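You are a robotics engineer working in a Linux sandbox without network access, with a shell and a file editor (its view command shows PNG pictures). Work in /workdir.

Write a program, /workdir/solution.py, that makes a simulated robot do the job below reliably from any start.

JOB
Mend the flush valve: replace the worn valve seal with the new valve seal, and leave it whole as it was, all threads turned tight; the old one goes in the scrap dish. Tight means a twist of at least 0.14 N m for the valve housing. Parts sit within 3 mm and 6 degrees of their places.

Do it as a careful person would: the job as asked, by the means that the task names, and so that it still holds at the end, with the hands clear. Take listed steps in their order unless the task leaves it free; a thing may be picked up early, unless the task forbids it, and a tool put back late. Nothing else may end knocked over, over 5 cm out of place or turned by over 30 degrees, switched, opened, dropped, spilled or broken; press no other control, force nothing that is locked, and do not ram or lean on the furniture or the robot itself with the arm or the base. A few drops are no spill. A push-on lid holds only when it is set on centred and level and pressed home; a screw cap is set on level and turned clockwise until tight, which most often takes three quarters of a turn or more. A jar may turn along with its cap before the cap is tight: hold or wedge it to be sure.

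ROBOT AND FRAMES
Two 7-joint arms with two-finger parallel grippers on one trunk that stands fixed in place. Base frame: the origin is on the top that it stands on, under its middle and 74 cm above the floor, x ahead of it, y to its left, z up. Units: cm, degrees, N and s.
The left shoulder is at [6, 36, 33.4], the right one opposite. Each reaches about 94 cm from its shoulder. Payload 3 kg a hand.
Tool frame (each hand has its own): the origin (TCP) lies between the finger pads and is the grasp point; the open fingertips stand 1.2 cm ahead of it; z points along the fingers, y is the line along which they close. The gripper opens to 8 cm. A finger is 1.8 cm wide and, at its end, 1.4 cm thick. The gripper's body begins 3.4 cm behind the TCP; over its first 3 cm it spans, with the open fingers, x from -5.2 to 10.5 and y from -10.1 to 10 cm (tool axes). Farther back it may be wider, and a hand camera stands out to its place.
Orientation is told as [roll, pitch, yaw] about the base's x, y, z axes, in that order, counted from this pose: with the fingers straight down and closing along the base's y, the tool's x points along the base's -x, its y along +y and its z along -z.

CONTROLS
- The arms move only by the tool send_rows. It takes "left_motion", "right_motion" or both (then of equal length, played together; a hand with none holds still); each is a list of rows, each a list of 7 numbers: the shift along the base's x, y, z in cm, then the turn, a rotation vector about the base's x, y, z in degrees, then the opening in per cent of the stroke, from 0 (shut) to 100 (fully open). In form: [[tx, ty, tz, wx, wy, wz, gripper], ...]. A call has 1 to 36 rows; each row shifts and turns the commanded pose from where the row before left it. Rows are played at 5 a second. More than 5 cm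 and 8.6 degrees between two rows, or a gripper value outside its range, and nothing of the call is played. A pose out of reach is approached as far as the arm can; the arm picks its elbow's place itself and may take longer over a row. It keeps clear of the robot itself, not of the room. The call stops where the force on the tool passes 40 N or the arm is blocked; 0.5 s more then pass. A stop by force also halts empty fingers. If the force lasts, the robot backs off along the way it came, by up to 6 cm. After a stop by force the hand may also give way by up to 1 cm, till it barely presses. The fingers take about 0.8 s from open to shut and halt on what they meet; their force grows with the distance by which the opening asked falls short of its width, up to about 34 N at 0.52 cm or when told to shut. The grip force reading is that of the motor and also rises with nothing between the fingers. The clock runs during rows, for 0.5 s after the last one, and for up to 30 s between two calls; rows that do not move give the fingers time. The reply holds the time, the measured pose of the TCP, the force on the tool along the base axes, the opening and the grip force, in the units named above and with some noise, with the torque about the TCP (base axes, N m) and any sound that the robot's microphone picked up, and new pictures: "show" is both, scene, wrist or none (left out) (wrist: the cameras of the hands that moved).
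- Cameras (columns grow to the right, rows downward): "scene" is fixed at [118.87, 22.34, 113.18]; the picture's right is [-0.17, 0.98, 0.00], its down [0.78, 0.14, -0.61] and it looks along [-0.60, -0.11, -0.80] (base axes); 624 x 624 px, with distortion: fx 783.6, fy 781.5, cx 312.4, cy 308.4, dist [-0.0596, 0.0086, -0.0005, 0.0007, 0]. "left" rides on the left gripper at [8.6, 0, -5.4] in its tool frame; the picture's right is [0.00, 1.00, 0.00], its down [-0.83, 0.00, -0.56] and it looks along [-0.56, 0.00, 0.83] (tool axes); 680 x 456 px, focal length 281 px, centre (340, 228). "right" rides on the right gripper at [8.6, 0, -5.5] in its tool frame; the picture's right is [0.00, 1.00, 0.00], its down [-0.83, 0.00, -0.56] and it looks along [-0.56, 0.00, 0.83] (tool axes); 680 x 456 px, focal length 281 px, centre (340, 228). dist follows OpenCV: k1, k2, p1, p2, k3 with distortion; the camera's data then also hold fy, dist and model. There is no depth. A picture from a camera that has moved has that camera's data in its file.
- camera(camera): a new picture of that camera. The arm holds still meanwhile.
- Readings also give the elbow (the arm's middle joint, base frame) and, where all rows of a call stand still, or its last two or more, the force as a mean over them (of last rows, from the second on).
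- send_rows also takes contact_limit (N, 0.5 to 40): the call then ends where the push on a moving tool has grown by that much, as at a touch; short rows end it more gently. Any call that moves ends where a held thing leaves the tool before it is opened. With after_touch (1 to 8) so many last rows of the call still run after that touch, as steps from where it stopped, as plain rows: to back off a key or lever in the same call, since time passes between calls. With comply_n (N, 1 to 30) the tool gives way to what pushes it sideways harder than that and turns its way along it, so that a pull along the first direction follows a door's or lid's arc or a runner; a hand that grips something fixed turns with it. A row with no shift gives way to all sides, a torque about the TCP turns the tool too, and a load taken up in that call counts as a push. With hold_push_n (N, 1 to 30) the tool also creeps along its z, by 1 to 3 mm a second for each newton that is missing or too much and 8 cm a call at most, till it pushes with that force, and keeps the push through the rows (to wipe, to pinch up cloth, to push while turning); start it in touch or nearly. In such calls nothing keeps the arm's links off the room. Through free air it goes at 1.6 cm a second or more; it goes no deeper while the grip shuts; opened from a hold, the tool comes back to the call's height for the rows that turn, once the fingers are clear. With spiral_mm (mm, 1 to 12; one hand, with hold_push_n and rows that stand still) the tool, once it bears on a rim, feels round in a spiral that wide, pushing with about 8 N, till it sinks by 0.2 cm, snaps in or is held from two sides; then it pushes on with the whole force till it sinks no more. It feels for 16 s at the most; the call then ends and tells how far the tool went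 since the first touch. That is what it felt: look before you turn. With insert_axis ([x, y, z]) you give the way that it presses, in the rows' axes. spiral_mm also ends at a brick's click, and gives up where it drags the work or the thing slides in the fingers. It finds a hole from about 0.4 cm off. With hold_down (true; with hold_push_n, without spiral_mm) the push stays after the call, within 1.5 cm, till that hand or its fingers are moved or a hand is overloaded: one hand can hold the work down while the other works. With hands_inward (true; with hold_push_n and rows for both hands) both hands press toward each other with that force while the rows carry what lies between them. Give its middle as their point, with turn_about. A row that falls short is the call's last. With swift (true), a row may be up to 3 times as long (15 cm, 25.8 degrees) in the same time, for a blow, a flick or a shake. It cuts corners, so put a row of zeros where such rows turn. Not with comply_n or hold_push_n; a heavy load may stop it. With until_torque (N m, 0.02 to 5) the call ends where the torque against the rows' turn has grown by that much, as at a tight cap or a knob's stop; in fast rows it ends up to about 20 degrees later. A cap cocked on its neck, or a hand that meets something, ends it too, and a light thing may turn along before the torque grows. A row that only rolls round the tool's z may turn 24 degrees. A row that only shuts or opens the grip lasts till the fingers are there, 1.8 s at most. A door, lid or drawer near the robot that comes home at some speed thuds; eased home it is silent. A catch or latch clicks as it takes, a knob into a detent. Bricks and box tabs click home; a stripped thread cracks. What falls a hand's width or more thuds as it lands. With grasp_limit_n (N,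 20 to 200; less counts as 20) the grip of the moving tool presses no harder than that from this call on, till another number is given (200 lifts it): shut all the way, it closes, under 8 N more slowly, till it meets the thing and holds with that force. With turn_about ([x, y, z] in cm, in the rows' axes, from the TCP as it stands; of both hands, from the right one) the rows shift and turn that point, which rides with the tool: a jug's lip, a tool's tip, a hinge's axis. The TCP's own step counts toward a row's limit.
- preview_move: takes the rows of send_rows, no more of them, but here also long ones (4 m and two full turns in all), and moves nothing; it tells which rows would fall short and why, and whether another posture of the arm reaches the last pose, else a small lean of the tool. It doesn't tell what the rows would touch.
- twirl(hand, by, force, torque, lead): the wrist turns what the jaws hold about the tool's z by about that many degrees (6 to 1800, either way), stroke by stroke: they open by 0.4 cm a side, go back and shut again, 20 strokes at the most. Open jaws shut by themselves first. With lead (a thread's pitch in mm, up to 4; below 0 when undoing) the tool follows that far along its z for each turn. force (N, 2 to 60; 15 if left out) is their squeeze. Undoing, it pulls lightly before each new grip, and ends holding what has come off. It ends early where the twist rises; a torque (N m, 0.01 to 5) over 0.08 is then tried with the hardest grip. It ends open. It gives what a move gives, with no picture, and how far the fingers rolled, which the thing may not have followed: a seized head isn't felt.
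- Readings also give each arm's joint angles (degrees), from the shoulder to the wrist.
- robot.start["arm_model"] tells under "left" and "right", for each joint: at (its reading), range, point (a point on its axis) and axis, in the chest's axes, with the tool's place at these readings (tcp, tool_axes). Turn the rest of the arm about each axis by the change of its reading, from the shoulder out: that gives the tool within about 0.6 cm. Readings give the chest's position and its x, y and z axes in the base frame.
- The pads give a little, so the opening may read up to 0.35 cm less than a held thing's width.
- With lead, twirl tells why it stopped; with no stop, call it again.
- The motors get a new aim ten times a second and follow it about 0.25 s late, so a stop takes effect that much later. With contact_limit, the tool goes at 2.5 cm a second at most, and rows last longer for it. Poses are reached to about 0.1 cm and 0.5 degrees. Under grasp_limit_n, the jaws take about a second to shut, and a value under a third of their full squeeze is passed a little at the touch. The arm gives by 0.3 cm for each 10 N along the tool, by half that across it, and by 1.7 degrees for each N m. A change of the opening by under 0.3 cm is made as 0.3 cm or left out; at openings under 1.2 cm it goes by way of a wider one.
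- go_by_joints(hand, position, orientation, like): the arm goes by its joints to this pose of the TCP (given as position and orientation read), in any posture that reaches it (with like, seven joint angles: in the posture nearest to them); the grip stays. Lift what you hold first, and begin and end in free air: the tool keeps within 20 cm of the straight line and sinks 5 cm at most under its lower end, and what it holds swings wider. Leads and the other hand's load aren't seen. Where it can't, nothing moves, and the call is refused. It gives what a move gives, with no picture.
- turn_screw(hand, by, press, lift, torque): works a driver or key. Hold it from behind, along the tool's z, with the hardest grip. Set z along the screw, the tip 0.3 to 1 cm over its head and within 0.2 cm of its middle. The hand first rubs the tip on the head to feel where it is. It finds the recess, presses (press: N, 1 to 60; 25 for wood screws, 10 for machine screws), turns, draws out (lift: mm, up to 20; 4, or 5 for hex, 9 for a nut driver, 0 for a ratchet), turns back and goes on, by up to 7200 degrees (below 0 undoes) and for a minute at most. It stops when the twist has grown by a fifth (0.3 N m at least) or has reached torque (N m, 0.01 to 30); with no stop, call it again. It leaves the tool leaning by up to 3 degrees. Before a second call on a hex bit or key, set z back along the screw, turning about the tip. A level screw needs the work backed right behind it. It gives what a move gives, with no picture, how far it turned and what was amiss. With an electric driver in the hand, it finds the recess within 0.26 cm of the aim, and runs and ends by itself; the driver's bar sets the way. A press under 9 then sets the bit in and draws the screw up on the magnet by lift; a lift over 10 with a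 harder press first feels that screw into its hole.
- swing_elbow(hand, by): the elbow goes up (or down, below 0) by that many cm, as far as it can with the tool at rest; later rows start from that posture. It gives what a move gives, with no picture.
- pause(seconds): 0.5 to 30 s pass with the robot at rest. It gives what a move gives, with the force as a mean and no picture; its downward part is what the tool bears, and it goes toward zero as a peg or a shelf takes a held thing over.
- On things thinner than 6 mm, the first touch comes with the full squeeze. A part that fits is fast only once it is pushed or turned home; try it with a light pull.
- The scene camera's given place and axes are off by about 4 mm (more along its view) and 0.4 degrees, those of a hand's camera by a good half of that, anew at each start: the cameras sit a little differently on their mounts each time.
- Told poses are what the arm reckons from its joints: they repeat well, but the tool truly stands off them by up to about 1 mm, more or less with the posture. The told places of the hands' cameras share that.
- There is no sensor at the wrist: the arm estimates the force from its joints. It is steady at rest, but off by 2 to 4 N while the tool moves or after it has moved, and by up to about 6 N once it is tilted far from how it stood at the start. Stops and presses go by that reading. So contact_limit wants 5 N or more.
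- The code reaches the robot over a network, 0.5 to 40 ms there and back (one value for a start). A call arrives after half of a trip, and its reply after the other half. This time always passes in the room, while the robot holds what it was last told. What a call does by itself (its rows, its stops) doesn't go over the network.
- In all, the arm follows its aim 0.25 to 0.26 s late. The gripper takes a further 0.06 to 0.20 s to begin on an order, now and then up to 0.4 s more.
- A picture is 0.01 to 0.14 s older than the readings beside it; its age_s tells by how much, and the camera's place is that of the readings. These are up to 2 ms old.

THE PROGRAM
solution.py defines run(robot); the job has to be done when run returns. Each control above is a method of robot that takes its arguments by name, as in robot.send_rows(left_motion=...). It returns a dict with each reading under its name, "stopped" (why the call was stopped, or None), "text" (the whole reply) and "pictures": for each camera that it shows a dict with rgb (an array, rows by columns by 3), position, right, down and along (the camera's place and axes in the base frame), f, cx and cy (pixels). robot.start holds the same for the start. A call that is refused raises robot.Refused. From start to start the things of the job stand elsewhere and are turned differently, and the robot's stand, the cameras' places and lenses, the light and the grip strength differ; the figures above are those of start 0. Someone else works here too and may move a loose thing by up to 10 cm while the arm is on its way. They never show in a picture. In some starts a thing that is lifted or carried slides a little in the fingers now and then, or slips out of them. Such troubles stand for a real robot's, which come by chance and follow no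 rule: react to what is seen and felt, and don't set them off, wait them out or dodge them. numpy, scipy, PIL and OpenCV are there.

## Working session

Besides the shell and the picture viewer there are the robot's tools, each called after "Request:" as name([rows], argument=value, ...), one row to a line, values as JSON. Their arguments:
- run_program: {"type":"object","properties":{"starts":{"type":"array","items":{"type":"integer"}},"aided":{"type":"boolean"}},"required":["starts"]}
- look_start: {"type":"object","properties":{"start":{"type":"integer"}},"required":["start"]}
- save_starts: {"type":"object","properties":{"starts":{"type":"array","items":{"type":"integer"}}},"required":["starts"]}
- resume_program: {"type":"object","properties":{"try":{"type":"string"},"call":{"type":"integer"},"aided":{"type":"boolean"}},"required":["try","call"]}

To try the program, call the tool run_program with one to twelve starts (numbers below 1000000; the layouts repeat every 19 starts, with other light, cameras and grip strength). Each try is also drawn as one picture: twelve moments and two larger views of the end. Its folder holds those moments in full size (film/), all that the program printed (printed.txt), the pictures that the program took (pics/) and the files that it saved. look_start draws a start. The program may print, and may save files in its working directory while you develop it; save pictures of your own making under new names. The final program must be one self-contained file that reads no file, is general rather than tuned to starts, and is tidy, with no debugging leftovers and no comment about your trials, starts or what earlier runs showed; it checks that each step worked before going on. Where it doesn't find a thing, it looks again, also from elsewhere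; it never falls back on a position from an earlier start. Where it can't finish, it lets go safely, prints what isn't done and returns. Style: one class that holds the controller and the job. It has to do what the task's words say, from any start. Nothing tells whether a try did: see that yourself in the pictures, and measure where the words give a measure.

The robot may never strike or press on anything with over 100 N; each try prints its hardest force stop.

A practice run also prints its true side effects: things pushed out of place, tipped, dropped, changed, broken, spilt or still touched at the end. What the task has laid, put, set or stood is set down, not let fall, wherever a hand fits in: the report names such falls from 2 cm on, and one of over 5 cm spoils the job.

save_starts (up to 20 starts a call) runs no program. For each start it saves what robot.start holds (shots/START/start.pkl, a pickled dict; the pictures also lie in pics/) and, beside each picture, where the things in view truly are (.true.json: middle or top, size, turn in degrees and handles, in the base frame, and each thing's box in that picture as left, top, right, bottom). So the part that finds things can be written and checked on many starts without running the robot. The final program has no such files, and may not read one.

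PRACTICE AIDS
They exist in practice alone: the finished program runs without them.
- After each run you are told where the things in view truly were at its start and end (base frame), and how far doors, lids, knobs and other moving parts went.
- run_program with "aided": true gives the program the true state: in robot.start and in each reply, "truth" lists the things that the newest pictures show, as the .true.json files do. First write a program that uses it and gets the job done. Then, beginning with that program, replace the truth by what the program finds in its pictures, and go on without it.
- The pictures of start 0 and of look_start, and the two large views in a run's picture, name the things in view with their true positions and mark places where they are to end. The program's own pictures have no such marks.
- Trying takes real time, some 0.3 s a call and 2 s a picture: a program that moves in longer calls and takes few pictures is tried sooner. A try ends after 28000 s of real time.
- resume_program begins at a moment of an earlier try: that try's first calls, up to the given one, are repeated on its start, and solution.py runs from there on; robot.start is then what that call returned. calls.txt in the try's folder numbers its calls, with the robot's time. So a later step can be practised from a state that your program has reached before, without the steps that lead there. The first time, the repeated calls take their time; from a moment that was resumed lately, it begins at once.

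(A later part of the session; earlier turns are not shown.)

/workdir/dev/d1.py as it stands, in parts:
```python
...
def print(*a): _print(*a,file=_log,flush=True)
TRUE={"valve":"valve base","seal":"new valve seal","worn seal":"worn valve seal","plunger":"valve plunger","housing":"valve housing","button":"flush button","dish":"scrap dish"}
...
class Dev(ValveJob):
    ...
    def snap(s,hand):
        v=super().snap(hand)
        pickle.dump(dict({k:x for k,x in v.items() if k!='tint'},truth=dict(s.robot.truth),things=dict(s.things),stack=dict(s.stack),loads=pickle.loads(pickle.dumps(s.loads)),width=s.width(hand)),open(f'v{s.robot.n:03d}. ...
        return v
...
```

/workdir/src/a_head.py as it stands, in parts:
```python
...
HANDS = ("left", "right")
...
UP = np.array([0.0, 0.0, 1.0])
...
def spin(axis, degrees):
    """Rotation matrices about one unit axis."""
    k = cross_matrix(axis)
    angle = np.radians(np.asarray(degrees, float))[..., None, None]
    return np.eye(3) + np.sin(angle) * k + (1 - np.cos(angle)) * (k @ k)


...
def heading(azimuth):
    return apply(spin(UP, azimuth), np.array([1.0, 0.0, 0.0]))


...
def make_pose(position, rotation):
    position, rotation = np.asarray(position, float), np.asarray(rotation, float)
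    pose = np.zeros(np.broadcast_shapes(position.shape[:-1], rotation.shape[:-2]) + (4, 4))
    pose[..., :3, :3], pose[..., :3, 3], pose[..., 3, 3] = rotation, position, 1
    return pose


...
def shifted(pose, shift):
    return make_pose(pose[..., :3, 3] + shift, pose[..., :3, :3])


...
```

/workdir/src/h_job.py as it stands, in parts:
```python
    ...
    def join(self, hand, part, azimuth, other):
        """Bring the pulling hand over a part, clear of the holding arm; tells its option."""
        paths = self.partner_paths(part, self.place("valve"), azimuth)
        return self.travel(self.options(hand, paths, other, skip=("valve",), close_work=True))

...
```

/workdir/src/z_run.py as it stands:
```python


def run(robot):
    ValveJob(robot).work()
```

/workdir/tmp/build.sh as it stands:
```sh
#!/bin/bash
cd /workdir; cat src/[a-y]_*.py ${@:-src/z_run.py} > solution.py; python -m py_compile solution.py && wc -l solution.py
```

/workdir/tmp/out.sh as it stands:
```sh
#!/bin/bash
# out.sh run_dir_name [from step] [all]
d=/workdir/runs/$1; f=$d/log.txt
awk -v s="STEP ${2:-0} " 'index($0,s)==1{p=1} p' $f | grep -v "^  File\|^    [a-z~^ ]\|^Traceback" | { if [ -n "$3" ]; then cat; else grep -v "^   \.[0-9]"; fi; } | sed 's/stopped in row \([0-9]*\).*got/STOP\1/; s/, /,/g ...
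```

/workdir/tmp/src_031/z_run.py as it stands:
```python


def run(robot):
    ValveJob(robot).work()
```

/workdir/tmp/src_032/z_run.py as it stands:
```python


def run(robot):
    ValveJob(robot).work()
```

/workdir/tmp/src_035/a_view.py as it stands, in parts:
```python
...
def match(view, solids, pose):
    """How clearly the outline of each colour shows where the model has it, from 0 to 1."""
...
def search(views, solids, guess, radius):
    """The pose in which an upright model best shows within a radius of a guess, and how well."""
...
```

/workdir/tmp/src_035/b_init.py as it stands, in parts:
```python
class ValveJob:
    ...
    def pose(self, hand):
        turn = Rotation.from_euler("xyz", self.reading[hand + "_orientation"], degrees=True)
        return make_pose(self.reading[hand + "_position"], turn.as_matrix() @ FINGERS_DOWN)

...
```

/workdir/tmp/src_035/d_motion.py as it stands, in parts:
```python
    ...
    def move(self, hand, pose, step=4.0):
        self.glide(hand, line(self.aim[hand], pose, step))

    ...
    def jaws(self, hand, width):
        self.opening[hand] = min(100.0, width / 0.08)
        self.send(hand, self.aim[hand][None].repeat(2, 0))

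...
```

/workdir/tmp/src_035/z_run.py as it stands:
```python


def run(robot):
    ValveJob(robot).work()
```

```bash
cd /workdir && W=230 tmp/out.sh 038_start51 6 all | head -32; echo;  W=230 tmp/out.sh 038_start41 4 all | awk '/^STEP 5/{exit} /w4\.|w3\.[5-9]/{p=1} p' | head -32
```

```text
STEP 6 put the new seal on call 214 t 367.7
 POSTURE left [ -2.9 25.6 12. 116.9 37.3 67.2 38.8] -> [ 60. 19. 20. 127. 21. 41. 63.]
 .215 371s l 10 p[55.07,17.74,45.98] o[0.1,45.2,53.7] f[-1.9,-3.5,2.0] tz-0.11 w5.95 
 .216 373s l 0 {'like': [27,12,16,112,29,71,61]} p[40.82,-7.55,28.26] o[2.9,32.9,32.2] f[-0.2,-3.5,2.3] tz-0.18 w5.95 
 .217 374s l 0 {'like': [60,19,20,127,21,41,63]} p[11.68,-17.57,13.79] o[-0.1,19.9,-0.1] f[-0.1,-1.4,2.0] tz0.16 w5.95 
 .218 375s l 2 p[11.69,-17.55,13.79] o[-0.2,20.0,0.0] f[0.1,-2.3,1.6] tz0.1 w5.95 
 -> [ 59.4 18.8 20.6 126.7 20.3 41.1 63.2] True
 spot#219 seal 2 [ 11.37 -17.53 0.4 ] 0.0 err [-0.03 -0.03 0. ] yaw 13.0 tilt 0
 .220 376s l 2 p[11.71,-17.53,13.79] o[0.1,20.1,0.0] f[-0.7,-2.3,1.2] tz-0.08 w6.23 
 .221 377s l 6 p[11.65,-17.44,10.74] o[0.1,20.1,0.0] f[0.4,-2.0,2.2] tz-0.03 w6.23 left hand out of reach,approached as far as the arm can: row 2 (row 2: the arm would meet the robot's body; short by 0.6 cm and 0.0 degrees)
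 spot#222 seal 2 [ 11.31 -17.53 0.4 ] 0.0 err [-0.09 -0.03 0. ] yaw 13.0 tilt 0
 .223 378s l 8 p[11.66,-17.43,10.76] o[0.1,20.1,0.0] f[0.4,-1.9,2.2] tz-0.03 w6.23 left hand out of reach,approached as far as the arm can: row 1 (row 1: the arm would meet the robot's body; short by 1.0 cm and 0.0 degrees)
 .224 379s l 20 {'contact_limit': 8} p[11.67,-17.42,10.65] o[0.1,20.1,0.0] f[-1.8,-1.2,2.7] tz0.08 w6.23 left hand out of reach,approached as far as the arm can: row 1 (row 1: the arm would meet the robot's body; short by 0.4 cm a
 .225 386s l 36 {'contact_limit': 7} p[11.68,-17.42,10.66] o[0.1,20.1,0.0] f[-1.9,-1.3,2.7] tz0.09 w6.23 
 .226 389s l 9 {'contact_limit': 7} p[11.68,-17.42,10.66] o[0.1,20.1,0.0] f[-1.8,-1.3,2.7] tz0.09 w6.23 
 .227 390s l 2 p[11.68,-17.42,10.66] o[0.1,20.1,0.0] f[-1.9,-1.3,2.7] tz0.08 w0.0 
Setback: the left hand has missed the seal
 .228 392s l 2 p[11.68,-17.42,10.66] o[0.1,20.1,0.0] f[-1.8,-1.3,2.6] tz0.08 w1.61 
 .229 393s l 7 p[11.61,-17.43,19.01] o[0.1,20.1,0.0] f[-1.1,-3.1,0.7] tz-0.1 w1.61 
 .230 396s l 5 p[11.45,-17.51,13.78] o[0.1,20.1,0.0] f[0.6,-1.7,0.6] tz0.28 w1.61 
 spot#231 seal 2 [ 11.38 -17.52 0.4 ] 0.0 err [-0.02 -0.02 0. ] yaw 13.0 tilt 0
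 .232 397s l 2 p[11.44,-17.51,13.79] o[0.1,20.1,0.0] f[0.7,-1.6,0.6] tz0.27 w6.16 
 .233 398s l 6 p[11.49,-17.6,11.07] o[0.1,20.1,0.0] f[0.9,-2.5,2.7] tz0.17 w6.16 left hand out of reach,approached as far as the arm can: row 2 (row 2: the arm would meet the robot's body; short by 0.9 cm and 0.0 degrees)
 spot#234 seal 2 [ 11.33 -17.55 0.4 ] 0.0 err [-0.07 -0.05 0. ] yaw 13.0 tilt 0
 .235 399s l 9 p[11.47,-17.6,10.95] o[0.1,20.1,0.0] f[0.0,-3.0,1.8] tz0.13 w6.16 left hand out of reach,approached as far as the arm can: row 1 (row 1: the arm would meet the robot's body; short by 0.8 cm and 0.0 degrees)
 .236 400s l 21 {'contact_limit': 8} p[11.47,-17.6,10.96] o[0.1,20.1,0.0] f[0.0,-3.1,1.7] tz0.14 w6.16 left hand out of reach,approached as far as the arm can: row 1 (row 1: the arm would meet the robot's body; short by 0.4 cm and
 .237 407s l 36 {'contact_limit': 7} p[11.47,-17.6,10.96] o[0.1,20.1,0.0] f[0.0,-3.0,1.8] tz0.14 w6.16 
 .238 410s l 10 {'contact_limit': 7} p[11.46,-17.6,10.96] o[0.1,20.1,0.0] f[0.0,-3.0,1.8] tz0.14 w6.16 
 .239 411s l 2 p[11.47,-17.6,10.96] o[0.1,20.1,0.0] f[0.0,-3.0,1.8] tz0.14 w0.0 
Setback: the left hand has missed the seal
 .240 412s l 2 p[11.47,-17.6,10.96] o[0.1,20.1,0.0] f[-0.1,-3.0,1.7] tz0.14 w1.61 
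 .241 414s l 7 p[11.41,-17.58,18.96] o[0.1,20.1,0.0] f[-0.9,-1.8,-0.4] tz0.05 w1.61 

 .194 322s l 2 p[52.7,1.69,4.97] o[-0.3,45.3,104.7] f[0.9,-0.3,1.3] tz-0.19 w4.42 
 .195 323s r 2 p[55.79,-9.99,21.97] o[160.9,90.0,86.0] f[0.8,2.1,1.2] tz0.25 w2.72 
 .196 325s r 6 p[55.87,-10.12,12.93] o[-23.1,89.8,-98.4] f[1.9,2.4,-1.1] tz0.44 w2.72 
 .197 326s r 5 p[54.01,-3.19,12.88] o[165.2,89.7,90.1] f[1.3,1.4,0.9] tz0.18 w2.72 
 .198 329s r 11 {'contact_limit': 8} p[52.96,1.09,12.9] o[-26.7,90.0,-101.8] f[2.8,1.7,0.6] tz0.17 w2.72 
 .199 330s r 2 p[52.92,1.1,12.93] o[-78.7,90.0,-153.2] f[0.0,1.2,1.9] tz0.22 w0.75 
 .200 333s l 12 p[52.74,1.63,6.59] o[-0.2,45.5,104.8] f[2.6,-0.3,-10.9] tz-0.27 w3.57 
 .201 335s l 6 p[52.78,1.59,7.21] o[-0.1,45.5,104.8] f[3.0,-1.5,-11.8] tz-0.32 w3.57 
 .202 336s l 5 p[52.77,1.57,6.91] o[-0.4,45.6,104.6] f[2.6,-2.8,3.7] tz-0.26 w3.57 
 .203 338s l 2 p[52.69,1.67,6.7] o[0.0,45.0,104.9] f[0.7,-1.3,1.5] tz-0.23 w4.39 
 .204 339s l 4 p[52.7,1.67,6.37] o[-0.4,45.1,104.6] f[-1.9,0.3,7.7] tz-0.18 w4.35 
 .205 340s l 2 p[52.7,1.63,6.41] o[-0.5,45.4,104.6] f[-2.1,-1.5,8.4] tz-0.16 w4.05 
 .206 345s l 22 p[52.73,1.68,9.9] o[0.0,45.2,105.0] f[0.4,-1.9,-8.1] tz-0.2 w3.94 
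 .207 347s l 7 p[52.71,1.7,10.74] o[0.0,45.2,105.0] f[1.4,-1.4,-9.7] tz-0.28 w3.94 
 .208 349s l 6 p[52.74,1.64,10.47] o[-0.2,45.4,104.8] f[1.3,-1.9,6.6] tz-0.22 w3.94 
 .209 350s r 2 p[52.94,1.18,12.91] o[71.0,89.6,-3.6] f[1.3,1.0,1.2] tz0.13 w1.63 
 .210 352s r 9 p[55.81,-10.03,12.9] o[72.8,89.6,-1.8] f[-0.5,3.7,-1.0] tz0.12 w1.63 
 .211 354s r 2 p[55.81,-10.02,12.9] o[73.2,89.6,-1.4] f[-0.6,3.7,-1.0] tz0.11 w2.75 
 .212 355s r 4 p[55.85,-9.97,6.97] o[166.4,90.0,91.4] f[0.3,2.2,0.4] tz0.22 w2.75 
 .213 356s r 5 p[54.05,-3.25,6.99] o[-178.0,90.0,107.3] f[1.4,1.9,-0.7] tz0.29 w2.75 
 .214 359s r 12 {'contact_limit': 8} p[52.87,1.14,6.99] o[-66.5,90.0,-142.2] f[1.2,1.5,1.0] tz0.1 w2.75 
 .215 361s r 2 p[52.93,1.12,7.01] o[-2.2,90.0,-78.0] f[4.1,1.8,1.5] tz0.16 w0.75 
 .216 368s l 36 p[52.65,1.74,17.14] o[-0.1,45.2,105.0] f[2.5,0.1,0.2] tz-0.32 w3.94 
 .217 369s l 1 p[52.66,1.74,17.13] o[0.0,45.2,105.0] f[2.6,0.1,0.3] tz-0.32 w3.94 
 .218 371s l 5 p[52.65,1.73,17.63] o[0.0,45.2,105.0] f[3.4,1.4,0.2] tz-0.36 w3.94 
 .219 372s l 4 p[52.62,1.72,17.27] o[0.0,45.2,105.0] f[3.3,1.7,1.2] tz-0.34 w3.94 
 .220 373s l 4 p[52.65,1.72,17.0] o[-0.1,45.2,105.0] f[3.5,1.8,1.7] tz-0.44 w3.94 
 .221 375s l 4 p[52.67,1.73,16.7] o[0.0,45.2,105.0] f[3.2,1.2,1.0] tz-0.4 w3.94 
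Setback: the worn seal does not come up the rod
 .222 376s r 2 p[52.86,1.13,6.99] o[-22.4,89.8,-98.0] f[0.6,2.1,0.1] tz0.19 w2.35 
 .223 378s r 9 p[55.68,-10.09,7.05] o[-24.0,89.8,-99.6] f[0.9,1.3,0.7] tz0.06 w2.35 
 .224 381s r 9 p[55.7,-10.04,18.87] o[-24.0,89.8,-99.6] f[0.7,1.7,-0.3] tz-0.06 w2.35 
```

```bash
cd /workdir && W=190 tmp/out.sh 038_start41 4 all | sed -n '/does not come up/,/^STEP 5/p' | sed 's/ o\[[^]]*\]//' | head -40; W=190 tmp/out.sh 038_start41 6 all | sed -n '1,/^STEP 7/p' | grep -B8 -A22 "left the tool" | sed 's/ o\[[^]]*\]//'; echo;  W=190 tmp/out.sh 038_start55 7 all | grep -B6 -A14 "left the tool" | sed 's/ o\[[^]]*\]//'
```

```text
Setback: the worn seal does not come up the rod
 .222 376s r 2 p[52.86,1.13,6.99] f[0.6,2.1,0.1] tz0.19 w2.35 
 .223 378s r 9 p[55.68,-10.09,7.05] f[0.9,1.3,0.7] tz0.06 w2.35 
 .224 381s r 9 p[55.7,-10.04,18.87] f[0.7,1.7,-0.3] tz-0.06 w2.35 
 .225 382s l 4 p[52.69,1.74,16.36] f[3.5,0.6,0.7] tz-0.34 w3.94 
 .226 383s l 4 p[52.66,1.66,15.75] f[2.5,0.4,0.8] tz-0.32 w3.94 
 .227 385s l 4 p[52.75,1.71,15.48] f[2.8,1.3,1.2] tz-0.39 w3.94 
 .228 386s l 2 p[52.75,1.71,15.47] f[2.7,1.4,1.6] tz-0.38 w7.99 
 .229 387s l 4 p[52.7,1.72,18.66] f[1.1,-0.1,1.5] tz-0.09 w7.99 
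 .230 394s l 29 p[25.01,65.97,46.02] f[0.7,-0.4,0.7] tz0.09 w7.99 
 .231 396s r 4 p[55.92,-10.06,22.04] f[1.4,1.8,2.3] tz0.12 w2.35 
 spot#232 valve 2 [52.65 2.12 0. ] 81.7 err [-0.05 0.32 0. ] yaw 82.0 tilt 0
 .233 402s l 28 p[52.54,2.34,22.48] f[0.8,0.8,2.1] tz-0.03 w7.99 
 spot#234 valve 2 [52.82 1.67 0. ] 82.4 err [ 0.12 -0.13 0. ] yaw 82.0 tilt 0
 .235 404s l 2 p[52.55,2.36,22.48] f[0.8,0.8,2.2] tz-0.03 w1.53 
 .236 405s l 4 p[52.8,1.85,18.4] f[1.5,-0.9,2.6] tz-0.11 w1.53 
 .237 406s l 2 p[52.71,1.89,17.21] f[1.2,-0.2,1.1] tz-0.14 w1.53 
 .238 414s l 36 {'contact_limit': 30} p[52.87,1.87,10.43] f[3.0,-0.8,14.1] tz-0.18 w1.53 
 .239 420s l 28 {'contact_limit': 30} p[52.88,1.96,6.42] f[0.6,1.4,2.6] tz-0.3 w1.53 STOP27
 .240 422s l 10 p[52.82,1.95,18.8] f[0.5,0.6,2.3] tz-0.14 w1.53 
 .241 424s l 2 p[52.82,1.94,18.79] f[0.5,0.7,2.6] tz-0.15 w6.15 
 .242 425s l 3 p[52.78,1.85,16.84] f[1.4,0.4,2.0] tz-0.13 w6.15 
 spot#243 valve 2 [52.76 1.73 0. ] 82.4 err [ 0.06 -0.07 0. ] yaw 82.0 tilt 0
 .244 426s l 3 p[52.72,1.86,15.82] f[0.6,1.2,1.5] tz-0.02 w6.15 
 .245 431s l 24 {'contact_limit': 8} p[52.74,1.9,5.43] f[0.9,-1.2,0.7] tz-0.18 w6.15 
 .246 432s l 3 {'contact_limit': 7} p[52.73,1.9,4.99] f[1.2,-0.3,1.7] tz-0.19 w6.15 
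 .247 434s l 2 p[52.73,1.91,4.99] f[1.3,-0.3,1.8] tz-0.21 w4.28 
 .248 435s r 2 p[55.92,-10.06,22.03] f[2.1,2.0,1.7] tz0.2 w2.75 
 .249 436s r 6 p[55.81,-9.82,12.85] f[-0.2,2.0,-0.6] tz0.21 w2.75 
 .250 438s r 5 p[54.02,-3.06,12.89] f[1.8,1.7,0.4] tz0.25 w2.75 
 .251 441s r 12 {'contact_limit': 8} p[52.88,1.4,12.93] f[0.4,0.6,1.0] tz0.11 w2.75 
 .252 442s r 2 p[52.83,1.41,12.93] f[-1.7,0.5,0.9] tz0.14 w0.71 
 .253 445s l 11 p[52.7,1.91,6.72] f[3.1,-2.3,-10.0] tz-0.39 w4.25 
 .254 446s l 4 p[52.74,1.96,7.0] f[2.6,-1.8,-10.9] tz-0.33 w4.25 
 .255 448s l 5 p[52.7,1.96,6.72] f[2.7,-2.5,-2.5] tz-0.31 w4.25 
 .256 449s l 3 p[52.71,1.95,6.69] f[2.7,-2.4,1.9] tz-0.28 w4.25 
 .257 451s l 2 p[52.71,2.08,6.75] f[1.3,-1.4,-0.4] tz-0.19 w5.07 
 .258 452s l 5 p[52.72,1.96,5.52] f[1.2,0.6,1.4] tz-0.19 w5.07 
 .259 454s l 2 p[52.7,1.96,5.51] f[1.3,0.3,1.5] tz-0.23 w4.35 
 .260 459s l 23 p[52.66,1.97,9.48] f[2.3,0.0,-9.4] tz-0.22 w4.35 
 .308 543s l 6 p[37.57,-25.44,4.37] f[0.3,1.1,0.7] tz-0.08 w6.26 
 spot#309 seal 2 [ 37.47 -25.43 0. ] 29.9 err [-0.13 -0.03 0. ] yaw 76.0 tilt 0
 .310 544s l 2 p[37.43,-25.44,3.42] f[0.3,0.4,-0.1] tz0.06 w6.26 
 .311 546s l 5 {'contact_limit': 8} p[37.47,-25.49,1.94] f[1.4,0.8,0.1] tz0.14 w6.26 
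 .312 547s l 3 {'contact_limit': 7} p[37.53,-25.41,1.42] f[0.8,0.1,-0.3] tz0.04 w6.26 
 .313 549s l 2 p[37.53,-25.4,1.42] f[0.8,0.2,-0.1] tz0.03 w3.6 
 learn#314 seal [ 38.03 -25.57 -0. ] up [ 0. -0.] err [-0.17 0.03 -0. ] yaw 30 95.0 tilt 0
 .315 551s l 7 p[37.47,-25.41,13.36] f[-1.4,0.7,1.1] tz0.14 w3.6 
 .316 553s l 16 p[45.47,-14.84,26.0] f[-0.3,-0.2,1.2] tz0.21 w0.0 heard: thud,thud stopped in row 8 (left hand): the held thing left the tool; the commanded pose is now the
Setback: the left hand has lost the seal
 .317 554s l 2 p[45.48,-14.83,26.0] f[0.0,-0.3,1.2] tz0.18 w1.6 
 .318 556s l 9 p[45.5,-14.78,34.04] f[-0.4,2.3,2.1] tz-0.04 w1.6 
 spot#319 seal 23 [ 40.11 -17.6 0. ] 0.0 err [-0.09 -0.2 0. ] yaw 55.0 tilt 180
 .320 560s l 14 p[40.06,-17.64,13.3] f[1.0,0.7,0.7] tz0.02 w1.6 
 spot#321 seal 2 [ 40.33 -17.64 0. ] 0.0 err [ 0.13 -0.24 0. ] yaw 55.0 tilt 180
 .322 562s l 2 p[40.07,-17.65,13.31] f[0.9,0.7,0.7] tz0.02 w6.22 
 .323 564s l 6 p[40.36,-17.59,4.38] f[-0.5,0.4,0.5] tz0.02 w6.22 
 spot#324 seal 2 [ 40.34 -17.76 0. ] 0.0 err [ 0.14 -0.36 0. ] yaw 55.0 tilt 180
 .325 564s l 2 p[40.27,-17.8,3.44] f[-0.5,1.0,1.5] tz0.06 w6.22 
 .326 566s l 5 {'contact_limit': 8} p[40.41,-17.81,1.99] f[0.0,2.3,1.8] tz0.03 w6.22 
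 .327 567s l 4 {'contact_limit': 7} p[40.32,-17.77,1.39] f[0.0,1.3,1.5] tz-0.07 w6.22 
 .328 569s l 2 p[40.31,-17.73,1.42] f[-0.1,1.0,1.3] tz0.05 w3.74 
 learn#329 seal [ 40.31 -17.77 -0. ] up [-0. -0.] err [ 0.11 -0.27 -0. ] yaw 0 54.0 tilt 180
 .330 571s l 7 p[40.34,-17.74,13.41] f[0.4,1.7,-0.2] tz0.11 w3.74 
 .331 574s l 14 p[52.69,1.76,19.39] f[-0.5,1.0,-1.3] tz0.02 w3.71 
 check#332 seal [52.63 1.78 17.98] up [-0. -0.] err [ 0.23 -0.02 0.08] yaw 53 106.0 tilt 180
 spot#332 valve 2 [52.73 1.82 0. ] 81.0 err [ 0.03 -0.08 0. ] yaw 81.0 tilt 0
 .333 576s l 7 p[52.88,2.6,16.65] f[0.0,0.2,0.2] tz0.18 w3.71 
 .334 578s l 3 p[52.91,2.58,15.97] f[0.1,0.6,0.5] tz0.14 w3.71 
 .335 578s l 2 p[52.91,2.61,15.65] f[-0.7,-0.2,-0.1] tz0.15 w3.71 
 .336 580s l 9 {'contact_limit': 6} p[52.93,2.61,15.24] f[-0.5,0.3,0.5] tz0.11 w3.71 STOP5

 spot#270 plunger 2 [58.44 49.55 0. ] 179.8 err [-0.06 -0.05 0. ] yaw 180.0 tilt 0
 .271 448s l 3 p[58.45,49.53,8.41] f[-0.1,1.1,1.2] tz-0.15 w3.98 
 .272 450s l 5 {'contact_limit': 8} p[58.5,49.61,6.66] f[-1.6,0.4,0.1] tz0.0 w3.98 
 .273 451s l 3 {'contact_limit': 7} p[58.41,49.58,6.1] f[-1.4,0.3,0.5] tz-0.01 w3.98 
 .274 452s l 2 p[58.41,49.58,6.09] f[-1.4,0.0,0.7] tz0.01 w1.68 
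 learn#275 plunger [58.43 49.51 0. ] up [-0. -0.] err [-0.07 0.01 0. ] yaw 180 -180.0 tilt 0
 .276 454s l 8 p[58.4,49.52,18.08] f[-0.9,1.5,-0.2] tz-0.19 w0.0 heard: thud stopped in row 8 (left hand): the held thing left the tool; the commanded pose is now the measu
Setback: the left hand has lost the plunger
 .277 455s l 2 p[58.41,49.52,18.08] f[-0.9,1.5,-0.1] tz-0.19 w1.6 
 .278 458s l 10 p[58.37,49.55,34.04] f[-0.3,0.8,1.1] tz-0.18 w1.6 
 spot#279 plunger 23 [58.41 49.05 0. ] 0.0 err [0.01 0.05 0. ] yaw -167.0 tilt 0
 .280 461s l 11 p[58.49,49.06,18.06] f[0.3,0.3,0.6] tz-0.01 w1.6 
 spot#281 plunger 2 [58.48 48.91 0. ] 0.0 err [ 0.08 -0.09 0. ] yaw -167.0 tilt 0
 .282 463s l 2 p[58.49,49.06,18.05] f[0.3,0.4,0.6] tz-0.01 w4.0 
 .283 464s l 6 p[58.46,48.92,9.42] f[-0.8,0.6,0.4] tz-0.03 w4.0 
 spot#284 plunger 2 [58.47 48.94 0. ] 0.0 err [ 0.07 -0.06 0. ] yaw -167.0 tilt 0
 .285 466s l 3 p[58.47,48.9,8.39] f[-0.5,0.6,0.8] tz-0.04 w4.0 
 .286 467s l 5 {'contact_limit': 8} p[58.46,48.92,6.74] f[-1.6,0.5,1.0] tz-0.07 w4.0 
 .287 468s l 4 {'contact_limit': 7} p[58.46,49.01,6.1] f[-0.1,0.3,1.1] tz-0.02 w4.0 
 .288 470s l 2 p[58.46,49.01,6.09] f[0.0,0.3,1.2] tz-0.02 w1.7 
 learn#289 plunger [58.48 48.93 0. ] up [ 0. -0.] err [ 0.08 -0.07 0. ] yaw 0 -166.0 tilt 0
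```

```bash
cd /workdir && cat src/c_kin.py; cat > dev/x1.py <<'E'
def main(j): pass
E
ls runs/038_start42/film | head -20
```

```text
    # ------------------------------------------------------------------ the arms' geometry

    def read_arm(self, hand):
        """The arm's joints and the balls that cover it, as they stand at the start."""
        model = self.robot.start["arm_model"][hand]
        chest = np.array(self.robot.start["chest position"])
        points, axes = np.array(model["point"]) + chest, np.array(model["axis"])
        axes /= np.linalg.norm(axes, axis=1)[:, None]
        tool = make_pose(model["tcp"] + chest, np.transpose(model["tool_axes"]))
        twists = np.zeros((7, 4, 4))
        for twist, axis, point in zip(twists, axes, points):
            twist[:3, :3], twist[:3, 3] = cross_matrix(axis), -np.cross(axis, point)
        shoulder, elbow, wrist = points[0], points[3], points[4]
        upper = axes[2] * np.sign(axes[2] @ (elbow - shoulder))
        fore = axes[4] * np.sign(axes[4] @ (wrist - elbow))
        mirror = 1 if hand == "right" else -1
        inwards = mirror * axes[5]
        balls = [(0, shoulder + 7 * axes[1], 6.0), (0, shoulder - 7 * axes[1], 6.0),
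                 (2, shoulder + 13 * upper, 7.0), (2, shoulder + 24 * upper, 6.5),
                 (3, elbow + 5.3 * axes[3], 6.0), (3, elbow - 5.3 * axes[3], 6.0),
                 (3, wrist - 32 * fore, 6.3), (3, wrist - 24 * fore, 6.0),
                 (4, wrist - 16 * fore + 4 * inwards, 5.5), (4, wrist - 8 * fore + 8 * inwards, 4.5),
                 (4, wrist + 7 * inwards, 5.8), (5, wrist, 5.5)]
        arm_count = len(balls)
        balls += [(6, (tool @ [x, mirror * y, z, 1])[:3], radius) for x, y, z, radius in HAND_BALLS]
        limits = np.array(model["range"])
        limits[3, 0] = max(limits[3, 0], 30)  # a stretched arm neither steers nor feels well
        return dict(at=np.array(model["at"]), limits=limits, points=points, axes=axes, tool=tool,
                    twists=twists, squares=twists @ twists, arm_count=arm_count,
                    links=np.array([ball[0] for ball in balls]),
                    centres=np.array([[*ball[1], 1] for ball in balls]),
                    radii=np.array([ball[2] for ball in balls]))

    def link_motions(self, hand, joints):
        """How each link has moved from where it stood at the start."""
        arm = self.arms[hand]
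        angle = np.radians(joints - arm["at"])[..., None, None]
        links = np.eye(4) + np.sin(angle) * arm["twists"] + (1 - np.cos(angle)) * arm["squares"]
        for j in range(1, 7):
            links[..., j, :, :] = links[..., j - 1, :, :] @ links[..., j, :, :]
        return links

    def tool_at(self, hand, joints):
        return self.link_motions(hand, joints)[..., 6, :, :] @ self.arms[hand]["tool"]

    def balls(self, hand, joints):
        """Centre and radius of the balls that cover the arm at these joint angles."""
        arm = self.arms[hand]
        balls = apply(self.link_motions(hand, joints)[..., arm["links"], :, :], arm["centres"])
        balls[..., 3] = arm["radii"]
        return balls

    def postures(self, hand, poses):
        """The postures that reach each pose, sampled over the last joint: pose numbers, angles."""
        arm = self.arms[hand]
        axes, limits, at = arm["axes"], arm["limits"], arm["at"]
        shoulder, elbow, wrist, flange = arm["points"][[0, 3, 4, 6]]
        samples = np.arange(limits[6, 0] + 8, limits[6, 1] - 7, 8.0) - at[6]
        number, q7 = np.repeat(np.arange(len(poses)), len(samples)), np.tile(samples, len(poses))
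        back = spin(axes[6], -q7)
        motion = poses[number] @ np.linalg.inv(arm["tool"])
        motion = motion @ make_pose(flange - back @ flange, back)
        goal = apply(transposed(motion[:, :3, :3]), shoulder - motion[:, :3, 3]) - wrist
        fore, upper = wrist - elbow, shoulder - elbow
        cosine = (fore @ fore + upper @ upper - (goal ** 2).sum(1))
        cosine /= 2 * np.linalg.norm(fore) * np.linalg.norm(upper)
        q4 = angle_about(axes[3], fore, upper) - np.degrees(np.arccos(np.clip(cosine, -1, 1)))
        bend = spin(axes[3], q4)
        bent = transposed(bend) @ upper - fore
        numbers, solutions, middle = [], [], limits.mean(1)
        for wrist_branch in (1, -1):
            q5, q6, wrist_ok = two_turns(axes[4], axes[5], goal, bent, wrist_branch)
            rest = motion[:, :3, :3] @ transposed(bend @ spin(axes[4], q5) @ spin(axes[5], q6))
            for branch in (1, -1):
                q1, q2, shoulder_ok = two_turns(axes[0], axes[1], axes[2], rest @ axes[2], branch)
                roll = transposed(spin(axes[0], q1) @ spin(axes[1], q2)) @ rest
                q3 = angle_about(axes[2], axes[3], roll @ axes[3])
                joints = wrapped(np.stack([q1, q2, q3, q4, q5, q6, q7], 1) + at - middle) + middle
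                ok = wrist_ok & shoulder_ok & (abs(cosine) < 1)
                ok &= ((joints > limits[:, 0]) & (joints < limits[:, 1])).all(1)
                numbers.append(number[ok])
                solutions.append(joints[ok])
        return np.concatenate(numbers), np.concatenate(solutions)

    def follow(self, hand, joints, paths):
        """The joint angles along paths, moving the joints as little as may be, and the miss."""
        arm = self.arms[hand]
        trace, misses = [], []
        for k in range(paths.shape[1]):
            for _ in range(3):
                links = self.link_motions(hand, joints)
                tool = links[:, 6] @ arm["tool"]
                axes = apply(links[..., :3, :3], arm["axes"])
                points = apply(links[..., :3, :3], arm["points"]) + links[..., :3, 3]
                rates = np.concatenate([np.cross(axes, tool[:, None, :3, 3] - points), 30 * axes], 2)
                turn = np.cross(tool[:, :3, :3], paths[:, k, :3, :3], axis=1).sum(2) / 2
                error = np.concatenate([paths[:, k, :3, 3] - tool[:, :3, 3], 30 * turn], 1)
                damped = transposed(rates) @ rates + np.eye(6)
                change = np.degrees(rates @ np.linalg.solve(damped, error[..., None]))[..., 0]
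                joints = joints + np.clip(change, -12, 12)
            trace.append(joints)
            misses.append(np.linalg.norm(error, axis=1))
        return np.stack(trace, 1), np.stack(misses, 1)

    # ------------------------------------------------------------------ planning

    def room(self, points, skip=()):
        """How far points are from all that stands on the table, bar the things named."""
        cells = ((points - MAP_CORNER) / MAP_CELL).reshape(-1, 3).T
        room = ndimage.map_coordinates(self.free_space, cells, order=1, mode="nearest").reshape(points.shape[:-1])
        posts = TRUNK_POSTS + [(*pose[:2, 3], *post) for name, pose in self.things.items()
                               if name not in skip for post in THING_POSTS[name]]
        for x, y, radius, top in posts:
            aside = np.hypot(points[..., 0] - x, points[..., 1] - y) - radius
            room = np.minimum(room, np.hypot(np.maximum(aside, 0), np.maximum(points[..., 2] - top, 0)))
        return room

    def margin(self, hand, joints, other, skip=(), close_work=False):
        """What a posture has to spare, in cm, to the room, the other arm's balls and its limits.

        In close work the two hands are placed to fit each other, so only their arms are kept apart.
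        """
        arm = self.arms[hand]
        count = arm["arm_count"]
        balls = self.balls(hand, joints)
        centres, radii = balls[..., :3], arm["radii"]
        gaps = self.room(centres, skip) - radii - 1.0
        gaps[..., :count] = np.minimum(gaps[..., :count] - 1.5, centres[..., :count, 2] - radii[:count] - 1)
        gaps[..., :3] = np.inf  # these sit on the arm's own column
        gaps[..., 9:] = np.minimum(gaps[..., 9:], ball_gaps(balls[..., 9:, :], balls[..., :4, :]).min(-1) - 1.5)
        if other is not None:
            apart = ball_gaps(balls, other.reshape(-1, 4)) - 2.0
            if close_work:
                apart[..., count:, np.arange(apart.shape[-1]) % len(radii) >= count] = np.inf
            gaps = np.minimum(gaps, apart.min(-1))
        spare = gaps.min(-1)
        if self.loads[hand]:
            load = self.loads[hand]
            foot = (self.tool_at(hand, joints) @ load["grip"])[..., :3, 3]
            spare = np.minimum(spare, self.room(foot + UP, skip) - THING_POSTS[load["name"]][0][0] - 1)
        slack = np.minimum(joints - arm["limits"][:, 0], arm["limits"][:, 1] - joints).min(-1)
        return np.minimum(spare, (slack - 4) / 4)

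    def rate(self, hand, joints, paths, other, **conditions):
        """Follow paths from postures: the joint angles, and the margin at each pose."""
        trace, misses = self.follow(hand, joints, paths)
        margins = self.margin(hand, trace, other, **conditions)
        return trace, np.where(misses > 0.3, -9.0, margins)

    def options(self, hand, paths, other=None, **conditions):
        """The best way to follow each of these paths, best first, if it has any."""
        paths = padded(paths)
        numbers, joints = self.postures(hand, paths[:, 0])
        if len(numbers) == 0:
            return []
        unease = np.linalg.norm((joints - self.arms[hand]["limits"].mean(1)) * UNEASE, axis=1)
        margins = self.margin(hand, joints, other, **conditions)
        for pose in (pose for side, pose in self.shunned if side == hand):
            margins[mismatch(paths[numbers, 0], pose) < 2] = -1
        order = np.argsort(unease - np.minimum(margins, 3))
        order = order[margins[order] >= 0]
        order = np.concatenate([order[numbers[order] == n][:8] for n in range(len(paths))])
        if len(order) == 0:
            return []
        numbers, joints, unease = numbers[order], joints[order], unease[order]
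        trace, margins = self.rate(hand, joints, paths[numbers], other, **conditions)
        margins = margins.min(1)
        merits = np.minimum(margins, 3) - unease
        best = {}
        for i in np.argsort(-merits):
            if margins[i] >= 0:
                best.setdefault(numbers[i], dict(hand=hand, number=numbers[i], path=paths[numbers[i]],
                                                 trace=trace[i], margin=margins[i], merit=merits[i],
                                                 other=other, conditions=conditions))
        return list(best.values())

00_0s.png
01_21s.png
02_36s.png
03_60s.png
04_76s.png
05_99s.png
06_111s.png
07_134s.png
08_151s.png
09_182s.png
10_205s.png
11_223s.png
```

```bash
cd /workdir && cat > tmp/t11.py <<'E'
import glob,re,numpy as np
for d in sorted(glob.glob('runs/03[1238]_*')):
    L=open(d+'/log.txt').read().split('\n')
    for i,l in enumerate(L):
        m=re.match(r'\s+learn#(\d+) seal \[([^]]*)\].*err \[([^]]*)\] yaw (\S+) (\S+) tilt (\d+)',l)
        if m:
            est=np.array(m[2].split(),float); true=est-np.array(m[3].split(),float)
            k=re.search(r' p\[([^]]*)\] o\[([^]]*)\].* w(\S+)',L[i-1]); p=np.array(k[1].split(','),float); o=np.array(k[2].split(','),float)
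            a=np.radians(o[2]); off=true[:2]-p[:2]; e=est[:2]-p[:2]
            prev=[x for x in L[i-8:i] if 'spot#' in x][-1]; y0=float(re.search(r'yaw (\S+)',prev)[1])
            nxt=' | '.join(x[:45] for x in L[i:i+14] if 'Setback' in x)
            print(d[5:],m[1],'z',true[2].round(1),'lean',round(o[1]),'off x %.2f (est %.2f) y %.2f'%(off@[np.cos(a),np.sin(a)],e@[np.cos(a),np.sin(a)],off@[-np.sin(a),np.cos(a)]),'rel yaw %.0f -> %.0f'%((y0-o[2])%360,(float(m[5])-o[2])%360),'w',k[3],nxt)
E
python tmp/t11.py
```

```text
031_start0 226 z 0.4 lean 20 off x -0.30 (est -0.37) y -0.02 rel yaw 109 -> 108 w 3.63 
031_start0 246 z 0.0 lean 0 off x 0.10 (est -0.00) y -0.01 rel yaw 303 -> 303 w 3.8 
031_start4 221 z 0.4 lean 0 off x 0.60 (est 0.30) y 0.02 rel yaw 208 -> 218 w 3.55 
032_start1 252 z 0.4 lean 0 off x -0.19 (est -0.44) y 0.04 rel yaw 121 -> 108 w 3.76 
032_start14 222 z 0.4 lean 0 off x -0.16 (est 0.01) y -0.18 rel yaw 74 -> 72 w 3.51 
032_start15 270 z 0.4 lean 48 off x -0.43 (est -0.50) y 0.01 rel yaw 222 -> 216 w 3.55 
032_start15 294 z 0.0 lean 0 off x 0.05 (est -0.08) y 0.04 rel yaw 321 -> 322 w 3.56 
032_start2 309 z 0.4 lean -20 off x 0.33 (est 0.26) y 0.00 rel yaw 117 -> 108 w 3.56 Setback: no hand gets to work at the seal
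032_start2 329 z 0.0 lean 0 off x 0.63 (est 0.54) y 0.07 rel yaw 93 -> 110 w 3.59 Setback: no hand gets to work at the seal
032_start2 349 z 0.0 lean 0 off x 0.06 (est -0.05) y 0.05 rel yaw 110 -> 108 w 3.56 Setback: no hand gets to work at the seal
032_start2 369 z 0.0 lean 0 off x 0.15 (est 0.05) y 0.03 rel yaw 108 -> 108 w 3.56 
032_start2 396 z 0.0 lean 0 off x 0.35 (est -0.02) y 0.09 rel yaw 273 -> 273 w 3.69 Setback: no hand gets to work at the valve
032_start7 239 z 0.4 lean 0 off x 0.07 (est 0.01) y 0.11 rel yaw 90 -> 90 w 3.89 
033_start21 250 z 0.4 lean 35 off x -0.63 (est -0.65) y 0.00 rel yaw 282 -> 288 w 3.53 
033_start21 270 z 0.0 lean 0 off x 0.23 (est 0.03) y -0.03 rel yaw 33 -> 34 w 3.6 
033_start22 233 z 0.4 lean -20 off x 0.98 (est 0.41) y -0.02 rel yaw 195 -> 179 w 3.46 
033_start22 254 z 0.0 lean 0 off x 0.25 (est -0.05) y -0.01 rel yaw 179 -> 180 w 3.43 
033_start27 328 z 0.4 lean 0 off x 0.18 (est 0.08) y 0.07 rel yaw 130 -> 130 w 3.6 Setback: the seal has slid in the fingers
033_start27 353 z 0.0 lean 0 off x 0.86 (est 0.49) y -0.13 rel yaw 160 -> 143 w 3.47 
033_start28 286 z 0.4 lean 20 off x -0.52 (est -0.63) y -0.04 rel yaw 353 -> 0 w 3.58 
033_start28 307 z 0.0 lean 0 off x 0.11 (est -0.02) y 0.01 rel yaw 269 -> 269 w 3.72 
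033_start28 340 z 0.0 lean 0 off x 0.18 (est 0.06) y 0.03 rel yaw 256 -> 256 w 3.62 
033_start30 222 z 0.4 lean 0 off x -0.08 (est -0.04) y 0.01 rel yaw 114 -> 114 w 3.66 
033_start31 242 z 0.4 lean 20 off x -0.55 (est -0.69) y -0.03 rel yaw 116 -> 108 w 3.49 
033_start31 261 z 0.0 lean 0 off x 0.75 (est 0.65) y 0.02 rel yaw 122 -> 106 w 3.51 Setback: the seal has slid in the fingers
033_start31 282 z 0.0 lean 0 off x 0.25 (est -0.07) y -0.01 rel yaw 109 -> 108 w 3.53 
038_start24 275 z 0.4 lean 48 off x -0.94 (est -1.01) y -0.03 rel yaw 313 -> 323 w 3.7 
038_start24 295 z 0.0 lean 0 off x 0.32 (est 0.30) y 0.04 rel yaw 279 -> 289 w 3.67 
038_start37 241 z 0.4 lean 35 off x -0.34 (est -0.38) y 0.03 rel yaw 112 -> 108 w 3.53 
038_start37 263 z 0.0 lean 0 off x 0.28 (est -0.05) y 0.03 rel yaw 138 -> 138 w 3.56 
038_start38 230 z 0.4 lean 20 off x -0.03 (est -0.06) y -0.02 rel yaw 124 -> 124 w 3.78 
038_start38 250 z 0.0 lean 0 off x -0.13 (est -0.09) y 0.05 rel yaw 318 -> 319 w 3.67 
038_start39 248 z 0.4 lean 0 off x 0.07 (est -0.02) y 0.02 rel yaw 121 -> 120 w 3.67 
038_start39 281 z 0.0 lean 0 off x 0.12 (est -0.02) y 0.04 rel yaw 272 -> 272 w 3.71 
038_start41 295 z 0.4 lean 20 off x -0.05 (est -0.16) y -0.00 rel yaw 60 -> 61 w 3.74 
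038_start41 314 z 0.0 lean 0 off x 0.70 (est 0.53) y -0.02 rel yaw 91 -> 110 w 3.6 Setback: the left hand has lost the seal
038_start41 329 z 0.0 lean 0 off x -0.25 (est 0.03) y 0.02 rel yaw 115 -> 114 w 3.74 
038_start44 224 z 0.4 lean 0 off x -0.04 (est -0.06) y 0.05 rel yaw 211 -> 212 w 3.8 
038_start45 232 z 0.4 lean 0 off x 0.17 (est 0.04) y -0.02 rel yaw 75 -> 74 w 3.67 
038_start48 226 z 0.4 lean 0 off x -0.05 (est -0.08) y 0.08 rel yaw 218 -> 217 w 3.65 
038_start54 226 z 0.4 lean 0 off x 0.06 (est 0.01) y 0.01 rel yaw 62 -> 62 w 3.61 Setback: the seal has slid in the fingers
038_start54 255 z 0.0 lean 0 off x 0.04 (est -0.04) y 0.00 rel yaw 72 -> 73 w 3.47 
038_start55 222 z 0.4 lean 0 off x 0.18 (est -0.05) y 0.01 rel yaw 138 -> 139 w 3.7 
```

```bash
cd /workdir && cat > dev/x1.py <<'E'
def main(j):
    r=j.robot; j.opening['right']=0; j.opening['left']=0
    j.things['valve']=make_pose((40.23,-4.96,0),spin(UP,25)); j.loads={'left':None,'right':None}
    j.aim={h:j.pose(h) for h in HANDS}
    def tr(t):
        j.snap('right'); r.camera(camera='scene'); print('    TRUE',t,j.tr('valve'))
    tr(0)
    j.jaws('right',7.17); tr('open')
    for k in range(6):
        j.move('right',shifted(j.aim['right'],-2*heading(120)),1.5); tr(k)
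    j.move('right',shifted(j.aim['right'],UP*5),1.5); tr('up')
E
tmp/build.sh dev/d1.py dev/x1.py
```

```text
1788 solution.py
```

Request:
resume_program(try="038_start42", call=35, aided=true)

```text
start 42: the program ran to its end; ended at 86 s after 26 calls; force stops 0; side effects: fv housing is still touched; fv button is still touched; picture: runs/039_start42/film.png
truly, at the start (base frame, cm): valve base middle [40.2, -4.9, 6.9], turned 25.0 degrees; new valve seal middle [16.6, -14.4, 1.1], turned 43.0 degrees; valve housing middle [40.2, -4.9, 7.3], turned 25.0 degrees; flush button middle [40.2, -4.9, 13.4], turned 25.0 degrees; scrap dish top [65.1, 27.0, 0.4], turned -123.0 degrees; valve leaflet middle [29.0, 26.2, 13.3], turned 47.0 degrees; scrap dish middle [65.1, 27.0, 1.1], turned 57.0 degrees
truly, at the end (base frame, cm): valve base middle [47.0, -15.2, 11.9], turned 31.0 degrees; new valve seal middle [16.6, -14.4, 1.1], turned 43.0 degrees; valve housing middle [47.0, -15.2, 12.3], turned 31.0 degrees; flush button middle [40.2, -4.9, 18.1], turned 25.0 degrees; scrap dish top [65.1, 27.0, 0.4], turned -123.0 degrees; spares tray middle [16.6, -14.4, 0.6], turned 43.0 degrees; valve leaflet middle [29.0, 26.2, 13.3], turned 47.0 degrees; scrap dish middle [65.1, 27.0, 1.1], turned 57.0 degrees
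```

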